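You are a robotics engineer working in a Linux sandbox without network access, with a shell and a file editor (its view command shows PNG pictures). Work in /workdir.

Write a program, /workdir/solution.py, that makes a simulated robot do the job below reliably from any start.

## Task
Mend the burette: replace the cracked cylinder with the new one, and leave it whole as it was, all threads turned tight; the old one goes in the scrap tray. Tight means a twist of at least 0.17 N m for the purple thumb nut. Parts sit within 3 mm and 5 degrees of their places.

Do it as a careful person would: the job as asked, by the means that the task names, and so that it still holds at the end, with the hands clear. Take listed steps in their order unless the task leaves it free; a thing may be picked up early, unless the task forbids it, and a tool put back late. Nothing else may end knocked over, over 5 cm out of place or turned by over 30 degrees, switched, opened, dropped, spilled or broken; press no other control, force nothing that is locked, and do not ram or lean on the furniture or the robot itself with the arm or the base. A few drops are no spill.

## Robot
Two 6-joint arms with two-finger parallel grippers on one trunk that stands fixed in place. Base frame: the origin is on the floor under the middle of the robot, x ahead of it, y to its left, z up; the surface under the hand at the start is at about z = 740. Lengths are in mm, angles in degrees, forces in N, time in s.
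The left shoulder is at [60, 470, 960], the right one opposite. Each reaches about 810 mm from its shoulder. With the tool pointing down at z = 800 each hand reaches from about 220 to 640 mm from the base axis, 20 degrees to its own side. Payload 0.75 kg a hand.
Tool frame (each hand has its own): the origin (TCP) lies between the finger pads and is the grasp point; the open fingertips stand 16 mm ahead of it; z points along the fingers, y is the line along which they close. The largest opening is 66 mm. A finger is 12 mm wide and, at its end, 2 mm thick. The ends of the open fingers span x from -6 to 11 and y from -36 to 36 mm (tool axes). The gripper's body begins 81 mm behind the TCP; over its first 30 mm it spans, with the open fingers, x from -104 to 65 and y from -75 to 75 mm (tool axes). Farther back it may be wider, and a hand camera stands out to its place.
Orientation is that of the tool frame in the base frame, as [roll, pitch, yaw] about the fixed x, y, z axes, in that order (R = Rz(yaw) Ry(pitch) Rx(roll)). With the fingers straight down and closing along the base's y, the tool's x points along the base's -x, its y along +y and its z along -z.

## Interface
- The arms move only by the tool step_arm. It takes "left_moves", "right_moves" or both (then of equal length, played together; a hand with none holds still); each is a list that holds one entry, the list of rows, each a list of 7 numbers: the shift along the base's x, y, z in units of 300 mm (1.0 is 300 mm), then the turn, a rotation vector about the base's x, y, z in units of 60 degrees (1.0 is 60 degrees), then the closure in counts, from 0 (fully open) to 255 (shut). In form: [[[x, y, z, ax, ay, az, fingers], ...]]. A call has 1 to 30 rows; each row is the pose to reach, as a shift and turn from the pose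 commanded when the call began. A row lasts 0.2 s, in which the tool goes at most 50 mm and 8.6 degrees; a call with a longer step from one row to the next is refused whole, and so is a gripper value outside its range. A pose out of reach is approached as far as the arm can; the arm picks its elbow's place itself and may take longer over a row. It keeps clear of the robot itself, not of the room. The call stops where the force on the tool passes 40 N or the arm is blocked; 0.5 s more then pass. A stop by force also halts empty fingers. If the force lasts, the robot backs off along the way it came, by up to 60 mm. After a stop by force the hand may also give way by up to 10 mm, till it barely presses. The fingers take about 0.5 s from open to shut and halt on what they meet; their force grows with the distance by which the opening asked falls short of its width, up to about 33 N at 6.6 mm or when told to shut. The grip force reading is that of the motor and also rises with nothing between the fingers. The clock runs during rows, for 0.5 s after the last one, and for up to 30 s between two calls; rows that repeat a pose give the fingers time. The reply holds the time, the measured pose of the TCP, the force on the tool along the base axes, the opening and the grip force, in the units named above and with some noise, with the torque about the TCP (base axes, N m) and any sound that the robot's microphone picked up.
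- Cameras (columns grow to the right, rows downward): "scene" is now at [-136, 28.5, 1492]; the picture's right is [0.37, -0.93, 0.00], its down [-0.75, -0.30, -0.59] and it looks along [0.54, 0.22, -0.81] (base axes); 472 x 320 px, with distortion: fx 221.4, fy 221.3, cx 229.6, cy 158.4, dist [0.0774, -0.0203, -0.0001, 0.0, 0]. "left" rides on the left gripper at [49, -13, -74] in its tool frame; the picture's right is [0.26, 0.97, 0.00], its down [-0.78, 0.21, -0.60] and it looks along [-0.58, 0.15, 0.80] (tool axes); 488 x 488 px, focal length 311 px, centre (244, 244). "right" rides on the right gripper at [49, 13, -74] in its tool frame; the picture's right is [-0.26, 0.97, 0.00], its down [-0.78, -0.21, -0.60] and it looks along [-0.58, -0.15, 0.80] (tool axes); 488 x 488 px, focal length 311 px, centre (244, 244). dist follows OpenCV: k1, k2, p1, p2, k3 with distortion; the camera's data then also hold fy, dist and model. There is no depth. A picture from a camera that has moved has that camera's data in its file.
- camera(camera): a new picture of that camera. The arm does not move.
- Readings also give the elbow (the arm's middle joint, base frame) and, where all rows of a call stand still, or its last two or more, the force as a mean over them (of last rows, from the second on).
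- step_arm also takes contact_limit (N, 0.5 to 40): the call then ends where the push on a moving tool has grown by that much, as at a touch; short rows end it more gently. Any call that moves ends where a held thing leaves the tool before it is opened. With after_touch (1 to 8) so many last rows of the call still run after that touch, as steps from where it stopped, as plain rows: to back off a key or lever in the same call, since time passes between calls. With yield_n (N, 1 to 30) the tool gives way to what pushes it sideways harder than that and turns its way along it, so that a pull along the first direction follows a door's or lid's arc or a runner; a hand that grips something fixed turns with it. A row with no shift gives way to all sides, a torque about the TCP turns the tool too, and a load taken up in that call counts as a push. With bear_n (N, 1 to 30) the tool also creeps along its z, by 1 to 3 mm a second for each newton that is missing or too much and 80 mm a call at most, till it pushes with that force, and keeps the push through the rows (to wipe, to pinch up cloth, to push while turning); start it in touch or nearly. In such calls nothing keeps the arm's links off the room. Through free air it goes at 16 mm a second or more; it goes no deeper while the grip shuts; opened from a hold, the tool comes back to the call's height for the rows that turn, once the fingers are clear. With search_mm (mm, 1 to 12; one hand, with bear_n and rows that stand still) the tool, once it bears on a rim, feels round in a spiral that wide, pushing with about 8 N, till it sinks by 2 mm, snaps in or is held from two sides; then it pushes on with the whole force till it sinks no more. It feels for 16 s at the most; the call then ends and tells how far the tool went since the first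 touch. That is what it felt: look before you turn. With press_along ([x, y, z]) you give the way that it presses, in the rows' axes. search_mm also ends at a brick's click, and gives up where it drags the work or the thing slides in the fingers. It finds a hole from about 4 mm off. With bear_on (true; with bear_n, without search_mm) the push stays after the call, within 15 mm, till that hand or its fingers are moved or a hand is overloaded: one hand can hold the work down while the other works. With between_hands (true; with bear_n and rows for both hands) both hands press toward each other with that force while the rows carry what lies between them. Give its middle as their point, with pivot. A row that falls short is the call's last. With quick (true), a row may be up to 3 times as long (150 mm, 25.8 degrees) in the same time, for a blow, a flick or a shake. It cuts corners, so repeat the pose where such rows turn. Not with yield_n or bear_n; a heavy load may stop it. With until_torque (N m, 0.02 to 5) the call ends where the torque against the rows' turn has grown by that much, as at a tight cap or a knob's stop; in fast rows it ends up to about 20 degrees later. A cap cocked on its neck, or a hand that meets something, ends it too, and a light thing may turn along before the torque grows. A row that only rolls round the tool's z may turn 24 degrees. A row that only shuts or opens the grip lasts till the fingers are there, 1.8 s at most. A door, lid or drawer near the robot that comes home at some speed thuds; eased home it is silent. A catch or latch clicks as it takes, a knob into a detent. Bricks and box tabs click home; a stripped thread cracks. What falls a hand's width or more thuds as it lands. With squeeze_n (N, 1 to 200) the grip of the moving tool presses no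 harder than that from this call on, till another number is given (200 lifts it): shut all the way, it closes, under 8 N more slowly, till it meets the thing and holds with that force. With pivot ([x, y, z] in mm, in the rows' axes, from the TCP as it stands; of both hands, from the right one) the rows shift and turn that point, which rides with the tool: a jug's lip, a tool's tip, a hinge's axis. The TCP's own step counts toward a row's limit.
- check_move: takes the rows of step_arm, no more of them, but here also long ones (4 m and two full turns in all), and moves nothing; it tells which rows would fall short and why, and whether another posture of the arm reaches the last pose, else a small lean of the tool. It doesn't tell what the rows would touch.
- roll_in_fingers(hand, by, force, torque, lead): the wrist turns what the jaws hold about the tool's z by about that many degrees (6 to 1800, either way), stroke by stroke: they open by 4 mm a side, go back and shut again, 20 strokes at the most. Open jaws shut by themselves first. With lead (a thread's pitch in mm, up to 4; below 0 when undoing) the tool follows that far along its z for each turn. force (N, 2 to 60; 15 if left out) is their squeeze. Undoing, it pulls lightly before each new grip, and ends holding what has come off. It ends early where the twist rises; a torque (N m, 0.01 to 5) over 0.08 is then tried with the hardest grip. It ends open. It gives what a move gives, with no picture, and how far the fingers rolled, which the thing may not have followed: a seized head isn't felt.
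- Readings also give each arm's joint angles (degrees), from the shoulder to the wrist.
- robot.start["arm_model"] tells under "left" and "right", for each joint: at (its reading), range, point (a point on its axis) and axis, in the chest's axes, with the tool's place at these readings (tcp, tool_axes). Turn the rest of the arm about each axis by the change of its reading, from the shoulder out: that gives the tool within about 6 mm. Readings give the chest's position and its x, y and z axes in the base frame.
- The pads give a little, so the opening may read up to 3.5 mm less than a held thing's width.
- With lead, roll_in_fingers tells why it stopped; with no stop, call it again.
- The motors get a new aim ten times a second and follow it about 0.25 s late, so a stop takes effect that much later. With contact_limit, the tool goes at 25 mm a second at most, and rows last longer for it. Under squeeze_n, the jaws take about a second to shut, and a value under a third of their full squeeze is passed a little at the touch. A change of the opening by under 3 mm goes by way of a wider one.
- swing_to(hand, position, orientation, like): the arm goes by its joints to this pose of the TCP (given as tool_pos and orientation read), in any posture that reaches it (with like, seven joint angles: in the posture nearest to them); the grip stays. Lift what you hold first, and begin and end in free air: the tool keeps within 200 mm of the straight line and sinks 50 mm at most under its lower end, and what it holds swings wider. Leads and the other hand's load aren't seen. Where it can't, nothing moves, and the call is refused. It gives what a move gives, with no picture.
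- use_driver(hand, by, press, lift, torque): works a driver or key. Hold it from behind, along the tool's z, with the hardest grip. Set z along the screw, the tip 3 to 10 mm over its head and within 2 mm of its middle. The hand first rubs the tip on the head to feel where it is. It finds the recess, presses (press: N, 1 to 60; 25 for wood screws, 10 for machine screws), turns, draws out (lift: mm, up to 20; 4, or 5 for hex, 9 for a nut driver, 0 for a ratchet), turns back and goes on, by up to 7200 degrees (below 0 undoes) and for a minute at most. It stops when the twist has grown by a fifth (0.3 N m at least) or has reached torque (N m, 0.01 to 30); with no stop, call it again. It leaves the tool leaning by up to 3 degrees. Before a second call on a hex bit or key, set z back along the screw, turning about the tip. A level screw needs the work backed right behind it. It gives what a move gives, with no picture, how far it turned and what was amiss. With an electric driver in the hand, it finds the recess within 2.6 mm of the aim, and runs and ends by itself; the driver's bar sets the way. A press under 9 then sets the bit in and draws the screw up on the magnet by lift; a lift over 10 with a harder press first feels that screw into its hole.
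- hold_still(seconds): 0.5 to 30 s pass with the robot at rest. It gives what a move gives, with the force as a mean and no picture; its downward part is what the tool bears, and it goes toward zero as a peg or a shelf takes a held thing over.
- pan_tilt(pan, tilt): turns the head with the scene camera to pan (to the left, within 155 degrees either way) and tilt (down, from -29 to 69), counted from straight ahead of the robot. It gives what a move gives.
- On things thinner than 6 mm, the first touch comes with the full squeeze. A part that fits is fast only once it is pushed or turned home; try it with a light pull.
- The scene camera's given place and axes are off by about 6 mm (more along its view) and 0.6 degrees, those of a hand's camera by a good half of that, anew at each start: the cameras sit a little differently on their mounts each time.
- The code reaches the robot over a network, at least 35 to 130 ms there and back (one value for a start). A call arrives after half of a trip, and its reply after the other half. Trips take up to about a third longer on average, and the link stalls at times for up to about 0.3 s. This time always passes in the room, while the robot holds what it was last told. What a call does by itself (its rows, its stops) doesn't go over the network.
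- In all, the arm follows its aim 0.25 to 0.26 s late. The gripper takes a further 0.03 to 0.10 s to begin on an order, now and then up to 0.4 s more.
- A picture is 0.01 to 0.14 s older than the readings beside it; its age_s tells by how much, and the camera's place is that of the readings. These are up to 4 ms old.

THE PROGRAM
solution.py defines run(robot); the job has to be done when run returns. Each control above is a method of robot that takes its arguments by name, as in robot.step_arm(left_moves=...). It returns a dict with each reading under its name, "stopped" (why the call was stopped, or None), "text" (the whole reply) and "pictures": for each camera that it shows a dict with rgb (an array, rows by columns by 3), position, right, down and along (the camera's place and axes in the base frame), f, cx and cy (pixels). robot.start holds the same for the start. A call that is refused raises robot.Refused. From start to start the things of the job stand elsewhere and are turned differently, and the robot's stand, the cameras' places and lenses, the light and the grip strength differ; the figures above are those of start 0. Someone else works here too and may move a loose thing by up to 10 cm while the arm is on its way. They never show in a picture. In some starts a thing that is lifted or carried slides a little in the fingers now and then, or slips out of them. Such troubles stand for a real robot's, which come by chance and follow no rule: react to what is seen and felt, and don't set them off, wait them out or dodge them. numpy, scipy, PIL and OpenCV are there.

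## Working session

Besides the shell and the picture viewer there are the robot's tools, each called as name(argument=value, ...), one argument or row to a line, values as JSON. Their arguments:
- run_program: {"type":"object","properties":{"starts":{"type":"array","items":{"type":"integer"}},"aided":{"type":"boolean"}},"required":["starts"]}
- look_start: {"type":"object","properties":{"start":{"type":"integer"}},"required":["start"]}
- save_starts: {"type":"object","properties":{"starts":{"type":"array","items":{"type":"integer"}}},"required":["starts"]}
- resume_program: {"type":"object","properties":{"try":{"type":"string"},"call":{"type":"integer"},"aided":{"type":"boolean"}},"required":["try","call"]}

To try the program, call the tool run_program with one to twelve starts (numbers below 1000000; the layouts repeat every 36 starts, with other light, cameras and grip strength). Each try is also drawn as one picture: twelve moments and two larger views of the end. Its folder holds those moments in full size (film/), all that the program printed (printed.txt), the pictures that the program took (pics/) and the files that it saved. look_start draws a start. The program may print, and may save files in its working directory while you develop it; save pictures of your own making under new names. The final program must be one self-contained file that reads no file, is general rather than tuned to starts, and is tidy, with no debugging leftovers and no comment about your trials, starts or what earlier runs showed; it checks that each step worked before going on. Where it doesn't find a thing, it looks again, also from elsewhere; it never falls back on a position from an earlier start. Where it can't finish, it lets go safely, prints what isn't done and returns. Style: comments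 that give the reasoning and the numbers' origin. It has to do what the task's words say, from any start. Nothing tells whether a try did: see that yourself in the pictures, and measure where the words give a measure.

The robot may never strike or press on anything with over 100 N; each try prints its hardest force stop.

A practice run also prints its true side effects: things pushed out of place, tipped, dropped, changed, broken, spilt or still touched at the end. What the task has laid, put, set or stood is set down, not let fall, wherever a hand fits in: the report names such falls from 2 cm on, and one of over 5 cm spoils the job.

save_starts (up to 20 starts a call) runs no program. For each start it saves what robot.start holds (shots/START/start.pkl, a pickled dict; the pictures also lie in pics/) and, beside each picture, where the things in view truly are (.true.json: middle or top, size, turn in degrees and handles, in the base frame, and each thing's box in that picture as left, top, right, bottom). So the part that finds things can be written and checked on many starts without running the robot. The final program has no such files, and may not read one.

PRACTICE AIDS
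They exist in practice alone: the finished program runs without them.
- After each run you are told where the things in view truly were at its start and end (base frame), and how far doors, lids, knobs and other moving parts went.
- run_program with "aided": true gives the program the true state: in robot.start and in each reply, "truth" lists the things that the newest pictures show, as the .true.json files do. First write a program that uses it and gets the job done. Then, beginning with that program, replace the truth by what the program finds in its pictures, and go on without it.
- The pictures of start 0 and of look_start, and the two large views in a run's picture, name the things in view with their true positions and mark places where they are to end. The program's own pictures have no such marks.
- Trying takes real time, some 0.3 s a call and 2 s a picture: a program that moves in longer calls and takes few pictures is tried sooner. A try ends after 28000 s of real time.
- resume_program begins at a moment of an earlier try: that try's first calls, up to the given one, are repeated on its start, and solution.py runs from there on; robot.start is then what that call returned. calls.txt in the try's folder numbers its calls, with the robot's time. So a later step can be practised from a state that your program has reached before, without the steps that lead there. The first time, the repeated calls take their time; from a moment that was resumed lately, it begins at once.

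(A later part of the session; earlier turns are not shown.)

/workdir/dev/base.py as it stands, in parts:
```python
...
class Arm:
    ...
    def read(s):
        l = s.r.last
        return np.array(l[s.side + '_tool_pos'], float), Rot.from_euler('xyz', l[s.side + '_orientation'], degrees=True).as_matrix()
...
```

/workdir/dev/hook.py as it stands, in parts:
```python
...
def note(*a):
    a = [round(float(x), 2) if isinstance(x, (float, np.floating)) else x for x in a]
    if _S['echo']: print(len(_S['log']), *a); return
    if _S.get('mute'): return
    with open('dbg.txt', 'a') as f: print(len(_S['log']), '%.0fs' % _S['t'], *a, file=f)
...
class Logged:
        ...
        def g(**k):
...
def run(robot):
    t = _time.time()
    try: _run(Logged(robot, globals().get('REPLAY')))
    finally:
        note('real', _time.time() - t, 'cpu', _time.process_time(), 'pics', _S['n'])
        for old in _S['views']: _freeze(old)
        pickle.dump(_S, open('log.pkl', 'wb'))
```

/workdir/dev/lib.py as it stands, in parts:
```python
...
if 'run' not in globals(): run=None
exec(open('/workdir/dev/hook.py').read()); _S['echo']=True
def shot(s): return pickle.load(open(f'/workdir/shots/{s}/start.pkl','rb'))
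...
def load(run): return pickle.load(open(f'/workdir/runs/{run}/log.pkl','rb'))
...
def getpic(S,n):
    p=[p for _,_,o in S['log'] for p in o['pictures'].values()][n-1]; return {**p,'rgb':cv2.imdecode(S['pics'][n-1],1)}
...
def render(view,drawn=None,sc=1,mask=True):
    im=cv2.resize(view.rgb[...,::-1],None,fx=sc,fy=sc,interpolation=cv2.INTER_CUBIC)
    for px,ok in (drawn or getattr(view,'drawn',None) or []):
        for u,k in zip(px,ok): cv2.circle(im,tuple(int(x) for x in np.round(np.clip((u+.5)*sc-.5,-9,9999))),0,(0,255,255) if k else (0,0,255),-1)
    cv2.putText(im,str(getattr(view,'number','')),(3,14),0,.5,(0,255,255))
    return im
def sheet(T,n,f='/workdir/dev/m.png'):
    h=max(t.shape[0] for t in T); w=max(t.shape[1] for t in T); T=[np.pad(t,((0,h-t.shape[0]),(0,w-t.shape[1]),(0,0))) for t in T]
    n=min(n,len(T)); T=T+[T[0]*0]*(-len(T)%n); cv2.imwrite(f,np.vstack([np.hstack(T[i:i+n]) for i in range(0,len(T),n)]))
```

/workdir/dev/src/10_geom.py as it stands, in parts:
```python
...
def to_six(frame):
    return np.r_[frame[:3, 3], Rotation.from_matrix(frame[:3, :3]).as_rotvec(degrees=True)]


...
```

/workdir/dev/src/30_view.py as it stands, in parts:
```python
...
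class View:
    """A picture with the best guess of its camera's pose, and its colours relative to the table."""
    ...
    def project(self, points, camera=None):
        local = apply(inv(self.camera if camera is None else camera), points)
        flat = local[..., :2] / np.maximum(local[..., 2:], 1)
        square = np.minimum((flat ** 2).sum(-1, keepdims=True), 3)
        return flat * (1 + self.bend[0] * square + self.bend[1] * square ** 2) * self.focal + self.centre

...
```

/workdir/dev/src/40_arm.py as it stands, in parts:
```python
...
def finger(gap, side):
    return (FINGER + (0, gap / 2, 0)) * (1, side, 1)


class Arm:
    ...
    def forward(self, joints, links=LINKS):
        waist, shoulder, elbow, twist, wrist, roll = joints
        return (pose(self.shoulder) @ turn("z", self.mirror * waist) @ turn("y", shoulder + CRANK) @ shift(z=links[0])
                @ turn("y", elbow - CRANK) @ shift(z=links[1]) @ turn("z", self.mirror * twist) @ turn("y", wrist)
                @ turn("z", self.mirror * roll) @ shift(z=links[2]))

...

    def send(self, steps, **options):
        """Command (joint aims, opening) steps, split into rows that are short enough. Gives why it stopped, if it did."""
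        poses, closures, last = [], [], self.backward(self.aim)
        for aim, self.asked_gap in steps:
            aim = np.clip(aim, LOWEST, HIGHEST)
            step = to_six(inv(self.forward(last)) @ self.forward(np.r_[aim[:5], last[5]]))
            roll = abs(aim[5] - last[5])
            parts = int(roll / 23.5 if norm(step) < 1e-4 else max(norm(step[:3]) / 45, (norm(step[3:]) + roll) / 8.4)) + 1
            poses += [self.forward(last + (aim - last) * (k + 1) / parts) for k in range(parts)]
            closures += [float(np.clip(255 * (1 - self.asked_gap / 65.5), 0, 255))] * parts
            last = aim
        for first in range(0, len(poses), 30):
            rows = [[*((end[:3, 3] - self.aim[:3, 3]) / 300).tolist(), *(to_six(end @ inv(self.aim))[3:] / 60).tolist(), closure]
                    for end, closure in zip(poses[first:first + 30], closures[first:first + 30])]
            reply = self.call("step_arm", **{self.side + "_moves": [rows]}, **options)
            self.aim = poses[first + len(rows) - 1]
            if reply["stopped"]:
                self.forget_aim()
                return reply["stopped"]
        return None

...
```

run_program(
  starts=[1,7,9,10,11,14,15,19,20,22,27,35],
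  aided=true,
)

```text
start 1: the program crashed; ended at 30 s after 18 calls; force stops 0; side effects: none; picture: runs/017_start1/film.png
truly, at the start (base frame, mm): new cylinder middle [362.0, -96.0, 770.0], turned -20.0 degrees; valve head middle [450.0, 20.0, 841.0], turned -90.0 degrees; purple thumb nut middle [450.0, 64.0, 850.0], turned -90.0 degrees; purple thumb nut middle [450.0, -24.0, 850.0], turned -90.0 degrees; cracked cylinder middle [450.0, 20.0, 798.0], turned -90.0 degrees; scrap top [530.0, -177.0, 744.0], turned 166.0 degrees; scrap tray middle [530.0, -177.0, 754.0], turned 166.0 degrees
truly, at the end (base frame, mm): new cylinder middle [362.0, -96.0, 770.0], turned -20.0 degrees; valve head middle [450.0, 20.0, 841.0], turned -90.0 degrees; purple thumb nut middle [450.0, 64.0, 850.0], turned -90.0 degrees; purple thumb nut middle [450.0, -24.0, 850.0], turned -90.0 degrees; cracked cylinder middle [450.0, 20.0, 798.0], turned -90.0 degrees; scrap top [530.0, -177.0, 744.0], turned 166.0 degrees; folded purple works t-shirt middle [457.0, 505.0, 769.0], turned -89.0 degrees; folded purple works t-shirt middle [452.0, 507.0, 749.0], turned -91.0 degrees; scrap tray middle [530.0, -177.0, 754.0], turned 166.0 degrees
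Traceback (most recent call last):
  File "solution.py", line 683, in run
    try: _run(Logged(robot, globals().get('REPLAY')))
         ~~~~^^^^^^^^^^^^^^^^^^^^^^^^^^^^^^^^^^^^^^^^
  File "solution.py", line 630, in run
    a.follow([a.solve(t)])
    ~~~~~~~~^^^^^^^^^^^^^^
  File "solution.py", line 553, in follow
    stopped = self.send([*before, *((self.aim_for(goal, way), before[-1][1] if before else self.asked_gap)
  File "solution.py", line 535, in send
    reply = self.call("step_arm", **{self.side + "_moves": [rows]}, **options)
  File "solution.py", line 423, in call
    reply = getattr(self.robot, control)(**arguments)
  File "solution.py", line 672, in g
    o = getattr(s.r, n)(**k)
Refused: row 8 steps farther than a row can; nothing moved

start 7: the program crashed; ended at 29 s after 18 calls; force stops 0; side effects: none; picture: runs/017_start7/film.png
truly, at the start (base frame, mm): new cylinder middle [605.0, -57.0, 770.0], turned 4.0 degrees; valve head middle [450.0, 120.0, 841.0], turned -90.0 degrees; purple thumb nut middle [450.0, 164.0, 850.0], turned -90.0 degrees; purple thumb nut middle [450.0, 76.0, 850.0], turned -90.0 degrees; cracked cylinder middle [450.0, 120.0, 798.0], turned -90.0 degrees; scrap top [383.0, -19.0, 744.0], turned 158.0 degrees; scrap tray middle [383.0, -19.0, 754.0], turned 158.0 degrees
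truly, at the end (base frame, mm): new cylinder middle [605.0, -57.0, 770.0], turned 4.0 degrees; valve head middle [450.0, 120.0, 841.0], turned -90.0 degrees; purple thumb nut middle [450.0, 164.0, 850.0], turned -90.0 degrees; purple thumb nut middle [450.0, 76.0, 850.0], turned -90.0 degrees; cracked cylinder middle [450.0, 120.0, 798.0], turned -90.0 degrees; scrap top [383.0, -19.0, 744.0], turned 158.0 degrees; folded purple works t-shirt middle [457.0, 605.0, 769.0], turned -89.0 degrees; folded purple works t-shirt middle [452.0, 607.0, 749.0], turned -91.0 degrees
Traceback (most recent call last):
  File "solution.py", line 683, in run
    try: _run(Logged(robot, globals().get('REPLAY')))
         ~~~~^^^^^^^^^^^^^^^^^^^^^^^^^^^^^^^^^^^^^^^^
  File "solution.py", line 630, in run
    a.follow([a.solve(t)])
    ~~~~~~~~^^^^^^^^^^^^^^
  File "solution.py", line 553, in follow
    stopped = self.send([*before, *((self.aim_for(goal, way), before[-1][1] if before else self.asked_gap)
  File "solution.py", line 535, in send
    reply = self.call("step_arm", **{self.side + "_moves": [rows]}, **options)
  File "solution.py", line 423, in call
    reply = getattr(self.robot, control)(**arguments)
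  File "solution.py", line 672, in g
    o = getattr(s.r, n)(**k)
Refused: row 11 steps farther than a row can; nothing moved

start 9: the program ran to its end; ended at 30 s after 17 calls; force stops 0; side effects: none; picture: runs/017_start9/film.png
truly, at the start (base frame, mm): new cylinder middle [557.0, -146.0, 770.0], turned 6.0 degrees; valve head middle [450.0, -80.0, 841.0], turned -90.0 degrees; purple thumb nut middle [450.0, -36.0, 850.0], turned -90.0 degrees; purple thumb nut middle [450.0, -124.0, 850.0], turned -90.0 degrees; cracked cylinder middle [450.0, -80.0, 798.0], turned -90.0 degrees; scrap top [350.0, -260.0, 744.0], turned -90.0 degrees; scrap tray middle [350.0, -260.0, 754.0], turned -90.0 degrees
truly, at the end (base frame, mm): new cylinder middle [557.0, -146.0, 770.0], turned 6.0 degrees; valve head middle [450.0, -80.0, 841.0], turned -90.0 degrees; purple thumb nut middle [450.0, -36.0, 850.0], turned -90.0 degrees; purple thumb nut middle [450.0, -124.0, 850.0], turned -90.0 degrees; cracked cylinder middle [450.0, -80.0, 798.0], turned -90.0 degrees; scrap top [350.0, -260.0, 744.0], turned -90.0 degrees; folded purple works t-shirt middle [457.0, 405.0, 769.0], turned -89.0 degrees; scrap tray middle [350.0, -260.0, 754.0], turned -90.0 degrees; folded purple works t-shirt middle [452.0, 407.0, 749.0], turned -91.0 degrees

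start 10: the program crashed; ended at 28 s after 18 calls; force stops 0; side effects: none; picture: runs/017_start10/film.png
truly, at the start (base frame, mm): new cylinder middle [566.0, -100.0, 770.0], turned -141.0 degrees; valve head middle [450.0, 120.0, 841.0], turned -90.0 degrees; purple thumb nut middle [450.0, 164.0, 850.0], turned -90.0 degrees; purple thumb nut middle [450.0, 76.0, 850.0], turned -90.0 degrees; cracked cylinder middle [450.0, 120.0, 798.0], turned -90.0 degrees; scrap top [409.0, -65.0, 744.0], turned -75.0 degrees; scrap tray middle [409.0, -65.0, 754.0], turned -75.0 degrees; burette leaflet middle [676.0, 155.0, 873.0], turned -85.0 degrees
truly, at the end (base frame, mm): new cylinder middle [566.0, -100.0, 770.0], turned -141.0 degrees; valve head middle [450.0, 120.0, 841.0], turned -90.0 degrees; purple thumb nut middle [450.0, 164.0, 850.0], turned -90.0 degrees; purple thumb nut middle [450.0, 76.0, 850.0], turned -90.0 degrees; cracked cylinder middle [450.0, 120.0, 798.0], turned -90.0 degrees; scrap top [409.0, -65.0, 744.0], turned -75.0 degrees; folded purple works t-shirt middle [457.0, 605.0, 769.0], turned -89.0 degrees; folded purple works t-shirt middle [452.0, 607.0, 749.0], turned -91.0 degrees
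Traceback (most recent call last):
  File "solution.py", line 683, in run
    try: _run(Logged(robot, globals().get('REPLAY')))
         ~~~~^^^^^^^^^^^^^^^^^^^^^^^^^^^^^^^^^^^^^^^^
  File "solution.py", line 630, in run
    a.follow([a.solve(t)])
    ~~~~~~~~^^^^^^^^^^^^^^
  File "solution.py", line 553, in follow
    stopped = self.send([*before, *((self.aim_for(goal, way), before[-1][1] if before else self.asked_gap)
  File "solution.py", line 535, in send
    reply = self.call("step_arm", **{self.side + "_moves": [rows]}, **options)
  File "solution.py", line 423, in call
    reply = getattr(self.robot, control)(**arguments)
  File "solution.py", line 672, in g
    o = getattr(s.r, n)(**k)
Refused: row 11 steps farther than a row can; nothing moved

start 11: the program crashed; ended at 29 s after 18 calls; force stops 0; side effects: none; picture: runs/017_start11/film.png
truly, at the start (base frame, mm): new cylinder middle [597.0, 154.0, 770.0], turned 170.0 degrees; valve head middle [500.0, 120.0, 841.0], turned -90.0 degrees; purple thumb nut middle [500.0, 164.0, 850.0], turned -90.0 degrees; purple thumb nut middle [500.0, 76.0, 850.0], turned -90.0 degrees; cracked cylinder middle [500.0, 120.0, 798.0], turned -90.0 degrees; scrap top [596.0, -113.0, 744.0], turned 84.0 degrees; scrap tray middle [596.0, -113.0, 754.0], turned 84.0 degrees
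truly, at the end (base frame, mm): new cylinder middle [597.0, 154.0, 770.0], turned 170.0 degrees; valve head middle [500.0, 120.0, 841.0], turned -90.0 degrees; purple thumb nut middle [500.0, 164.0, 850.0], turned -90.0 degrees; purple thumb nut middle [500.0, 76.0, 850.0], turned -90.0 degrees; cracked cylinder middle [500.0, 120.0, 798.0], turned -90.0 degrees; scrap top [596.0, -113.0, 744.0], turned 84.0 degrees; folded purple works t-shirt middle [507.0, 605.0, 769.0], turned -89.0 degrees; folded purple works t-shirt middle [502.0, 607.0, 749.0], turned -91.0 degrees
Traceback (most recent call last):
  File "solution.py", line 683, in run
    try: _run(Logged(robot, globals().get('REPLAY')))
         ~~~~^^^^^^^^^^^^^^^^^^^^^^^^^^^^^^^^^^^^^^^^
  File "solution.py", line 630, in run
    a.follow([a.solve(t)])
    ~~~~~~~~^^^^^^^^^^^^^^
  File "solution.py", line 553, in follow
    stopped = self.send([*before, *((self.aim_for(goal, way), before[-1][1] if before else self.asked_gap)
  File "solution.py", line 535, in send
    reply = self.call("step_arm", **{self.side + "_moves": [rows]}, **options)
  File "solution.py", line 423, in call
    reply = getattr(self.robot, control)(**arguments)
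  File "solution.py", line 672, in g
    o = getattr(s.r, n)(**k)
Refused: row 11 steps farther than a row can; nothing moved

start 14: the program crashed; ended at 30 s after 18 calls; force stops 0; side effects: none; picture: runs/017_start14/film.png
truly, at the start (base frame, mm): new cylinder middle [524.0, 133.0, 770.0], turned 24.0 degrees; valve head middle [450.0, 170.0, 841.0], turned -90.0 degrees; purple thumb nut middle [450.0, 214.0, 850.0], turned -90.0 degrees; purple thumb nut middle [450.0, 126.0, 850.0], turned -90.0 degrees; cracked cylinder middle [450.0, 170.0, 798.0], turned -90.0 degrees; scrap top [350.0, -10.0, 744.0], turned -90.0 degrees; scrap tray middle [350.0, -10.0, 754.0], turned -90.0 degrees
truly, at the end (base frame, mm): new cylinder middle [524.0, 133.0, 770.0], turned 24.0 degrees; valve head middle [450.0, 170.0, 841.0], turned -90.0 degrees; purple thumb nut middle [450.0, 214.0, 850.0], turned -90.0 degrees; purple thumb nut middle [450.0, 126.0, 850.0], turned -90.0 degrees; cracked cylinder middle [450.0, 170.0, 798.0], turned -90.0 degrees; scrap top [350.0, -10.0, 744.0], turned -90.0 degrees; folded purple works t-shirt middle [457.0, 655.0, 769.0], turned -89.0 degrees; folded purple works t-shirt middle [452.0, 657.0, 749.0], turned -91.0 degrees
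Traceback (most recent call last):
  File "solution.py", line 683, in run
    try: _run(Logged(robot, globals().get('REPLAY')))
         ~~~~^^^^^^^^^^^^^^^^^^^^^^^^^^^^^^^^^^^^^^^^
  File "solution.py", line 630, in run
    a.follow([a.solve(t)])
    ~~~~~~~~^^^^^^^^^^^^^^
  File "solution.py", line 553, in follow
    stopped = self.send([*before, *((self.aim_for(goal, way), before[-1][1] if before else self.asked_gap)
  File "solution.py", line 535, in send
    reply = self.call("step_arm", **{self.side + "_moves": [rows]}, **options)
  File "solution.py", line 423, in call
    reply = getattr(self.robot, control)(**arguments)
  File "solution.py", line 672, in g
    o = getattr(s.r, n)(**k)
Refused: row 12 steps farther than a row can; nothing moved

start 15: the program crashed; ended at 30 s after 18 calls; force stops 0; side effects: none; picture: runs/017_start15/film.png
truly, at the start (base frame, mm): new cylinder middle [536.0, -98.0, 770.0], turned -139.0 degrees; valve head middle [450.0, 70.0, 841.0], turned -90.0 degrees; purple thumb nut middle [450.0, 114.0, 850.0], turned -90.0 degrees; purple thumb nut middle [450.0, 26.0, 850.0], turned -90.0 degrees; cracked cylinder middle [450.0, 70.0, 798.0], turned -90.0 degrees; scrap top [377.0, -55.0, 744.0], turned -43.0 degrees; scrap tray middle [377.0, -55.0, 754.0], turned -43.0 degrees
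truly, at the end (base frame, mm): new cylinder middle [536.0, -98.0, 770.0], turned -139.0 degrees; valve head middle [450.0, 70.0, 841.0], turned -90.0 degrees; purple thumb nut middle [450.0, 114.0, 850.0], turned -90.0 degrees; purple thumb nut middle [450.0, 26.0, 850.0], turned -90.0 degrees; cracked cylinder middle [450.0, 70.0, 798.0], turned -90.0 degrees; scrap top [377.0, -55.0, 744.0], turned -43.0 degrees; folded purple works t-shirt middle [457.0, 555.0, 769.0], turned -89.0 degrees; folded purple works t-shirt middle [452.0, 557.0, 749.0], turned -91.0 degrees
Traceback (most recent call last):
  File "solution.py", line 683, in run
    try: _run(Logged(robot, globals().get('REPLAY')))
         ~~~~^^^^^^^^^^^^^^^^^^^^^^^^^^^^^^^^^^^^^^^^
  File "solution.py", line 630, in run
    a.follow([a.solve(t)])
    ~~~~~~~~^^^^^^^^^^^^^^
  File "solution.py", line 553, in follow
    stopped = self.send([*before, *((self.aim_for(goal, way), before[-1][1] if before else self.asked_gap)
  File "solution.py", line 535, in send
    reply = self.call("step_arm", **{self.side + "_moves": [rows]}, **options)
  File "solution.py", line 423, in call
    reply = getattr(self.robot, control)(**arguments)
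  File "solution.py", line 672, in g
    o = getattr(s.r, n)(**k)
Refused: row 9 steps farther than a row can; nothing moved

start 19: the program crashed; ended at 28 s after 18 calls; force stops 0; side effects: none; picture: runs/017_start19/film.png
truly, at the start (base frame, mm): new cylinder middle [478.0, -234.0, 770.0], turned 153.0 degrees; valve head middle [450.0, 20.0, 841.0], turned -90.0 degrees; purple thumb nut middle [450.0, 64.0, 850.0], turned -90.0 degrees; purple thumb nut middle [450.0, -24.0, 850.0], turned -90.0 degrees; cracked cylinder middle [450.0, 20.0, 798.0], turned -90.0 degrees; scrap top [480.0, -134.0, 744.0], turned 71.0 degrees; scrap tray middle [480.0, -134.0, 754.0], turned 71.0 degrees
truly, at the end (base frame, mm): new cylinder middle [478.0, -234.0, 770.0], turned 153.0 degrees; valve head middle [450.0, 20.0, 841.0], turned -90.0 degrees; purple thumb nut middle [450.0, 64.0, 850.0], turned -90.0 degrees; purple thumb nut middle [450.0, -24.0, 850.0], turned -90.0 degrees; cracked cylinder middle [450.0, 20.0, 798.0], turned -90.0 degrees; scrap top [480.0, -134.0, 744.0], turned 71.0 degrees; folded purple works t-shirt middle [457.0, 505.0, 769.0], turned -89.0 degrees; folded purple works t-shirt middle [452.0, 507.0, 749.0], turned -91.0 degrees; scrap tray middle [480.0, -134.0, 754.0], turned 71.0 degrees
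Traceback (most recent call last):
  File "solution.py", line 683, in run
    try: _run(Logged(robot, globals().get('REPLAY')))
         ~~~~^^^^^^^^^^^^^^^^^^^^^^^^^^^^^^^^^^^^^^^^
  File "solution.py", line 630, in run
    a.follow([a.solve(t)])
    ~~~~~~~~^^^^^^^^^^^^^^
  File "solution.py", line 553, in follow
    stopped = self.send([*before, *((self.aim_for(goal, way), before[-1][1] if before else self.asked_gap)
  File "solution.py", line 535, in send
    reply = self.call("step_arm", **{self.side + "_moves": [rows]}, **options)
  File "solution.py", line 423, in call
    reply = getattr(self.robot, control)(**arguments)
  File "solution.py", line 672, in g
    o = getattr(s.r, n)(**k)
Refused: row 8 steps farther than a row can; nothing moved

start 20: the program crashed; ended at 29 s after 18 calls; force stops 0; side effects: none; picture: runs/017_start20/film.png
truly, at the start (base frame, mm): new cylinder middle [443.0, -89.0, 770.0], turned -92.0 degrees; valve head middle [450.0, 120.0, 841.0], turned -90.0 degrees; purple thumb nut middle [450.0, 164.0, 850.0], turned -90.0 degrees; purple thumb nut middle [450.0, 76.0, 850.0], turned -90.0 degrees; cracked cylinder middle [450.0, 120.0, 798.0], turned -90.0 degrees; scrap top [350.0, -60.0, 744.0], turned -90.0 degrees; scrap tray middle [350.0, -60.0, 754.0], turned -90.0 degrees; burette leaflet middle [621.0, 206.0, 873.0], turned -91.0 degrees
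truly, at the end (base frame, mm): new cylinder middle [443.0, -89.0, 770.0], turned -92.0 degrees; valve head middle [450.0, 120.0, 841.0], turned -90.0 degrees; purple thumb nut middle [450.0, 164.0, 850.0], turned -90.0 degrees; purple thumb nut middle [450.0, 76.0, 850.0], turned -90.0 degrees; cracked cylinder middle [450.0, 120.0, 798.0], turned -90.0 degrees; scrap top [350.0, -60.0, 744.0], turned -90.0 degrees; folded purple works t-shirt middle [457.0, 605.0, 769.0], turned -89.0 degrees; folded purple works t-shirt middle [452.0, 607.0, 749.0], turned -91.0 degrees; burette leaflet middle [621.0, 206.0, 873.0], turned -91.0 degrees
Traceback (most recent call last):
  File "solution.py", line 683, in run
    try: _run(Logged(robot, globals().get('REPLAY')))
         ~~~~^^^^^^^^^^^^^^^^^^^^^^^^^^^^^^^^^^^^^^^^
  File "solution.py", line 630, in run
    a.follow([a.solve(t)])
    ~~~~~~~~^^^^^^^^^^^^^^
  File "solution.py", line 553, in follow
    stopped = self.send([*before, *((self.aim_for(goal, way), before[-1][1] if before else self.asked_gap)
  File "solution.py", line 535, in send
    reply = self.call("step_arm", **{self.side + "_moves": [rows]}, **options)
  File "solution.py", line 423, in call
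    reply = getattr(self.robot, control)(**arguments)
  File "solution.py", line 672, in g
    o = getattr(s.r, n)(**k)
Refused: row 11 steps farther than a row can; nothing moved

start 22: the program crashed; ended at 28 s after 18 calls; force stops 0; side effects: none; picture: runs/017_start22/film.png
truly, at the start (base frame, mm): new cylinder middle [557.0, 16.0, 770.0], turned 44.0 degrees; valve head middle [450.0, 120.0, 841.0], turned -90.0 degrees; purple thumb nut middle [450.0, 164.0, 850.0], turned -90.0 degrees; purple thumb nut middle [450.0, 76.0, 850.0], turned -90.0 degrees; cracked cylinder middle [450.0, 120.0, 798.0], turned -90.0 degrees; scrap top [350.0, -60.0, 744.0], turned -90.0 degrees; scrap tray middle [350.0, -60.0, 754.0], turned -90.0 degrees
truly, at the end (base frame, mm): new cylinder middle [557.0, 16.0, 770.0], turned 44.0 degrees; valve head middle [450.0, 120.0, 841.0], turned -90.0 degrees; purple thumb nut middle [450.0, 164.0, 850.0], turned -90.0 degrees; purple thumb nut middle [450.0, 76.0, 850.0], turned -90.0 degrees; cracked cylinder middle [450.0, 120.0, 798.0], turned -90.0 degrees; scrap top [350.0, -60.0, 744.0], turned -90.0 degrees; folded purple works t-shirt middle [457.0, 605.0, 769.0], turned -89.0 degrees; folded purple works t-shirt middle [452.0, 607.0, 749.0], turned -91.0 degrees
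Traceback (most recent call last):
  File "solution.py", line 683, in run
    try: _run(Logged(robot, globals().get('REPLAY')))
         ~~~~^^^^^^^^^^^^^^^^^^^^^^^^^^^^^^^^^^^^^^^^
  File "solution.py", line 630, in run
    a.follow([a.solve(t)])
    ~~~~~~~~^^^^^^^^^^^^^^
  File "solution.py", line 553, in follow
    stopped = self.send([*before, *((self.aim_for(goal, way), before[-1][1] if before else self.asked_gap)
  File "solution.py", line 535, in send
    reply = self.call("step_arm", **{self.side + "_moves": [rows]}, **options)
  File "solution.py", line 423, in call
    reply = getattr(self.robot, control)(**arguments)
  File "solution.py", line 672, in g
    o = getattr(s.r, n)(**k)
Refused: row 10 steps farther than a row can; nothing moved

start 27: the program ran to its end; ended at 42 s after 26 calls; force stops 0; side effects: none; picture: runs/017_start27/film.png
truly, at the start (base frame, mm): new cylinder middle [446.0, 13.0, 770.0], turned 139.0 degrees; valve head middle [500.0, 170.0, 841.0], turned -90.0 degrees; purple thumb nut middle [500.0, 214.0, 850.0], turned -90.0 degrees; purple thumb nut middle [500.0, 126.0, 850.0], turned -90.0 degrees; cracked cylinder middle [500.0, 170.0, 798.0], turned -90.0 degrees; scrap top [581.0, -65.0, 744.0], turned 176.0 degrees; scrap tray middle [581.0, -65.0, 754.0], turned 176.0 degrees
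truly, at the end (base frame, mm): new cylinder middle [446.0, 13.0, 770.0], turned 139.0 degrees; valve head middle [500.0, 170.0, 841.0], turned -90.0 degrees; purple thumb nut middle [500.0, 214.0, 850.0], turned -90.0 degrees; purple thumb nut middle [500.0, 126.0, 850.0], turned -90.0 degrees; cracked cylinder middle [500.0, 170.0, 798.0], turned -90.0 degrees; scrap top [581.0, -65.0, 744.0], turned 176.0 degrees; folded purple works t-shirt middle [507.0, 655.0, 769.0], turned -89.0 degrees; folded purple works t-shirt middle [502.0, 657.0, 749.0], turned -91.0 degrees

start 35: the program crashed; ended at 30 s after 18 calls; force stops 0; side effects: none; picture: runs/017_start35/film.png
truly, at the start (base frame, mm): new cylinder middle [316.0, -55.0, 770.0], turned -67.0 degrees; valve head middle [450.0, 20.0, 841.0], turned -90.0 degrees; purple thumb nut middle [450.0, 64.0, 850.0], turned -90.0 degrees; purple thumb nut middle [450.0, -24.0, 850.0], turned -90.0 degrees; cracked cylinder middle [450.0, 20.0, 798.0], turned -90.0 degrees; scrap top [350.0, -160.0, 744.0], turned -90.0 degrees; scrap tray middle [350.0, -160.0, 754.0], turned -90.0 degrees; burette leaflet middle [675.0, 26.0, 873.0], turned -69.0 degrees
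truly, at the end (base frame, mm): new cylinder middle [316.0, -55.0, 770.0], turned -67.0 degrees; valve head middle [450.0, 20.0, 841.0], turned -90.0 degrees; purple thumb nut middle [450.0, 64.0, 850.0], turned -90.0 degrees; purple thumb nut middle [450.0, -24.0, 850.0], turned -90.0 degrees; cracked cylinder middle [450.0, 20.0, 798.0], turned -90.0 degrees; scrap top [350.0, -160.0, 744.0], turned -90.0 degrees; folded purple works t-shirt middle [457.0, 505.0, 769.0], turned -89.0 degrees; folded purple works t-shirt middle [452.0, 507.0, 749.0], turned -91.0 degrees; scrap tray middle [350.0, -160.0, 754.0], turned -90.0 degrees
Traceback (most recent call last):
  File "solution.py", line 683, in run
    try: _run(Logged(robot, globals().get('REPLAY')))
         ~~~~^^^^^^^^^^^^^^^^^^^^^^^^^^^^^^^^^^^^^^^^
  File "solution.py", line 630, in run
    a.follow([a.solve(t)])
    ~~~~~~~~^^^^^^^^^^^^^^
  File "solution.py", line 553, in follow
    stopped = self.send([*before, *((self.aim_for(goal, way), before[-1][1] if before else self.asked_gap)
  File "solution.py", line 535, in send
    reply = self.call("step_arm", **{self.side + "_moves": [rows]}, **options)
  File "solution.py", line 423, in call
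    reply = getattr(self.robot, control)(**arguments)
  File "solution.py", line 672, in g
    o = getattr(s.r, n)(**k)
Refused: row 8 steps farther than a row can; nothing moved
```

```bash
cd /workdir; for r in runs/017*; do echo $r; grep -h "mount\|locate\|REPLY\|vantage" $r/dbg.txt | sed 's/ sd \[.*//; s/  */ /g' | awk '{$1="";$2="";print}' | sed 's/locate//; s/share//' | cut -c1-90| awk 'NR<3||/right/||/REPLY/|| $(NF-1)<0.8'; done
```

```text
runs/017_start1
  mount left [-2.9 1.78 -0.31 0.08 0.13 0.14] 0.9 [ 45.65 -15.57 -74.75]
   left pic 4 [-8.02 4.19 0.3 -3.55 -0.58 -0.95]  0.99 114
runs/017_start10
  mount left [ 1.06 1.91 -0.27 0.22 0.1 0.4 ] 0.9 [ 48.06 -12.39 -75.13]
   left pic 4 [-0.21 -3.57 -1.66 2.02 0.18 2.9 ]  0.74 122
runs/017_start11
  mount left [ 3.43 1.39 2.18 -0.13 0.63 -0.01] 0.89 [ 48.23 -8.45 -72.6 ]
   left pic 4 [-2.02 5.16 -1.36 0.07 2.27 -3.69]  0.85 137
runs/017_start14
  mount left [-4.08 0.38 1.7 -0.22 -0. 0.39] 0.86 [ 45.7 -15.4 -72.62]
   left pic 4 [ 0.84 0.11 -0.83 1.76 1.1 -0.09]  0.85 125
runs/017_start15
  mount left [ 0.68 0.7 0.85 -0.06 0.09 0.35] 0.9 [ 48.08 -13.3 -72.91]
   left pic 4 [-3.41 -4.72 -1.2 0.14 -1.49 0.43]  0.91 110
runs/017_start19
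  mount left [-2.27 -0.66 1.28 0.27 -0.01 -0.37] 0.88 [ 48.4 -14.04 -72.29]
   left pic 4 [-7.68 8.02 1.62 -3.66 0.38 2.38]  0.91 121
runs/017_start20
  mount left [ 0.74 -2.07 -0.97 0.4 0.7 0.04] 0.78 [ 50.72 -11.72 -73.14]
   left pic 4 [ 0.73 -3.73 -1.17 2.72 1.73 2.46]  0.72 132
runs/017_start22
  mount left [-0.26 0.57 -2.55 -0.23 -0.18 0.1 ] 0.92 [ 49.18 -12.5 -75.75]
   left pic 4 [-3.35 3.85 0.75 -0.78 1.07 3.14]  0.87 130
runs/017_start27
  mount left [-0.18 -0.66 -0.1 -0.21 0.48 0.28] 0.85 [ 49.44 -14.3 -73.26]
   left pic 4 [-0.55 3.12 0.51 1.33 2.27 -0.1 ]  0.83 135
  mount right [ 3.08 -0.53 0.66 0.16 -0.46 -0.1 ] 0.87 [ 47.71 15.46 -73.65]
   right pic 10 [-2.64 2.09 2.46 1.68 -0.53 -1.34]  0.91 222
   right pic 11 [-0.68 -1.56 0.78 0.16 -0.2 -0.11]  0.89 124
runs/017_start35
  mount left [ 4.68 -0.25 10.12 0.13 0.07 -0.05] 0.83 [ 45.03 -6.87 -65.53]
   left pic 4 [-2.24 -0.67 0.88 0.43 0.68 2.26]  0.87 136
runs/017_start7
  mount left [-3.13 -2.14 6.67 0.6 0.22 -0.24] 0.83 [ 44.48 -14.38 -66.72]
   left pic 4 [-1.99 -1.47 -1.16 0.43 -0.15 -0.98]  0.87 125
runs/017_start9
  mount right [-1.26 -1.33 -3. -0.26 -0.52 0.18] 0.94 [ 51.41 12.1 -76.07]
   right pic 4 [-6.05 -3.27 1.25 2.69 0.09 -3.76]  0.89 119
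   right pic 5 [ 2.82 2.45 0.19 0.51 -0.17 -0.06]  0.93 154
   right pic 6 [ 0.06 0.2 -0.04 0.01 0.03 0.01]  0.98 54
   right pic 7 [-0.43 -0.01 0.25 -0.06 0.11 -0.06]  0.83 82
```

```bash
cd /workdir && python3 - <<'EOF'
f='dev/hook.py'; s=open(f).read()
s=s.replace("    finally:\n        note('real'","    except Exception:\n        import traceback; note('CRASH', traceback.format_exc()); print('CRASH', traceback.format_exc().splitlines()[-1])\n    finally:\n        note('real'")
open(f,'w').write(s)
f='dev/src/40_arm.py'; s=open(f).read()
old=s[s.index("            step = to_six(inv(self.forward(last))"):s.index("            last = aim\n")]
new='''            rows = self.split(last, aim)
            poses += rows
            closures += [float(np.clip(255 * (1 - self.asked_gap / 65.5), 0, 255))] * len(rows)
'''
s=s.replace(old,new)
s=s.replace("    def send(self",'''    def split(self, start, end):
        """Poses from some joint angles to others, a row apart: 50 mm and 8.6 degrees at most, or 24 for a mere roll."""
        widest = 23.7 if abs(end - start)[:5].max() < 1e-5 else 8.5
        for count in itertools.count(int(abs(end - start)[5] / 23.7) + 1):
            poses = [self.forward(joints) for joints in np.linspace(start, end, count + 1)]
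            steps = (to_six(inv(one) @ other) for one, other in zip(poses, poses[1:]))
            if all(norm(step[:3]) < 40 and norm(step[3:]) < widest for step in steps):
                return poses[1:]

    def send(self''')
open(f,'w').write(s)
EOF
cat > dev/an16.py <<'EOF'
exec(open('/workdir/dev/lib.py').read())
T=[]
for r in ('017_start35','017_start7','017_start20'):
    S=load(r); v=S['views'][0]
    for n,gap in ((2,20),(3,66)):
        view=View(getpic(S,n),v['mount']); view.number=n; im=render(view)
        im=(255*(im/255.)**.6).astype(np.uint8)
        for side in(-1,1):
            F=finger(gap,side)
            for a,b in zip(F[:4],F[1:5]):
                for u in view.project(np.linspace(a,b,14)): cv2.circle(im,tuple(np.round(u).astype(int).tolist()),1,(0,0,255),-1)
        T.append(im[100:])
sheet(T[::2]+T[1::2],3)
for r in sorted(glob.glob('runs/017*')):
    S=load(r[5:]); out=[]
    for n in (1,4):
        rgb=getpic(S,n)['rgb'].astype(float)+1; g=(rgb[...,0]*rgb[...,2]<.84*rgb[...,1]**2)&(rgb[...,1]>60); t=np.median(rgb[g],0); q=1/t
        out+=[t,round(2.5*((q[0]+q[2])/2-q[1])/q.mean(),2),round(g.mean(),2)]
    print(r,*out)
EOF
python3 dev/an16.py
```

```text
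runs/017_start1 [116. 136. 118.] 0.37 0.08 [143. 163. 147.] 0.29 0.47
runs/017_start10 [117. 132. 114.] 0.33 0.1 [150. 170. 149.] 0.31 0.36
runs/017_start11 [116. 142. 123.] 0.42 0.1 [143. 162. 142.] 0.31 0.47
runs/017_start14 [113. 133. 112.] 0.41 0.11 [136. 147. 122.] 0.33 0.41
runs/017_start15 [109. 132. 118.] 0.37 0.08 [151. 173. 161.] 0.26 0.34
runs/017_start19 [120. 137. 117.] 0.35 0.12 [140. 151. 130.] 0.28 0.41
runs/017_start20 [135. 155. 133.] 0.35 0.08 [149. 163. 141.] 0.29 0.36
runs/017_start22 [121. 152. 146.] 0.34 0.1 [112. 128. 116.] 0.28 0.43
runs/017_start27 [134. 147. 118.] 0.38 0.08 [151. 182. 161.] 0.38 0.44
runs/017_start35 [100. 113.  96.] 0.35 0.07 [112. 130. 109.] 0.4 0.38
runs/017_start7 [113. 132. 117.] 0.34 0.08 [126. 148. 132.] 0.34 0.4
runs/017_start9 [100. 121. 102.] 0.44 0.13 [107. 131. 114.] 0.42 0.4
```

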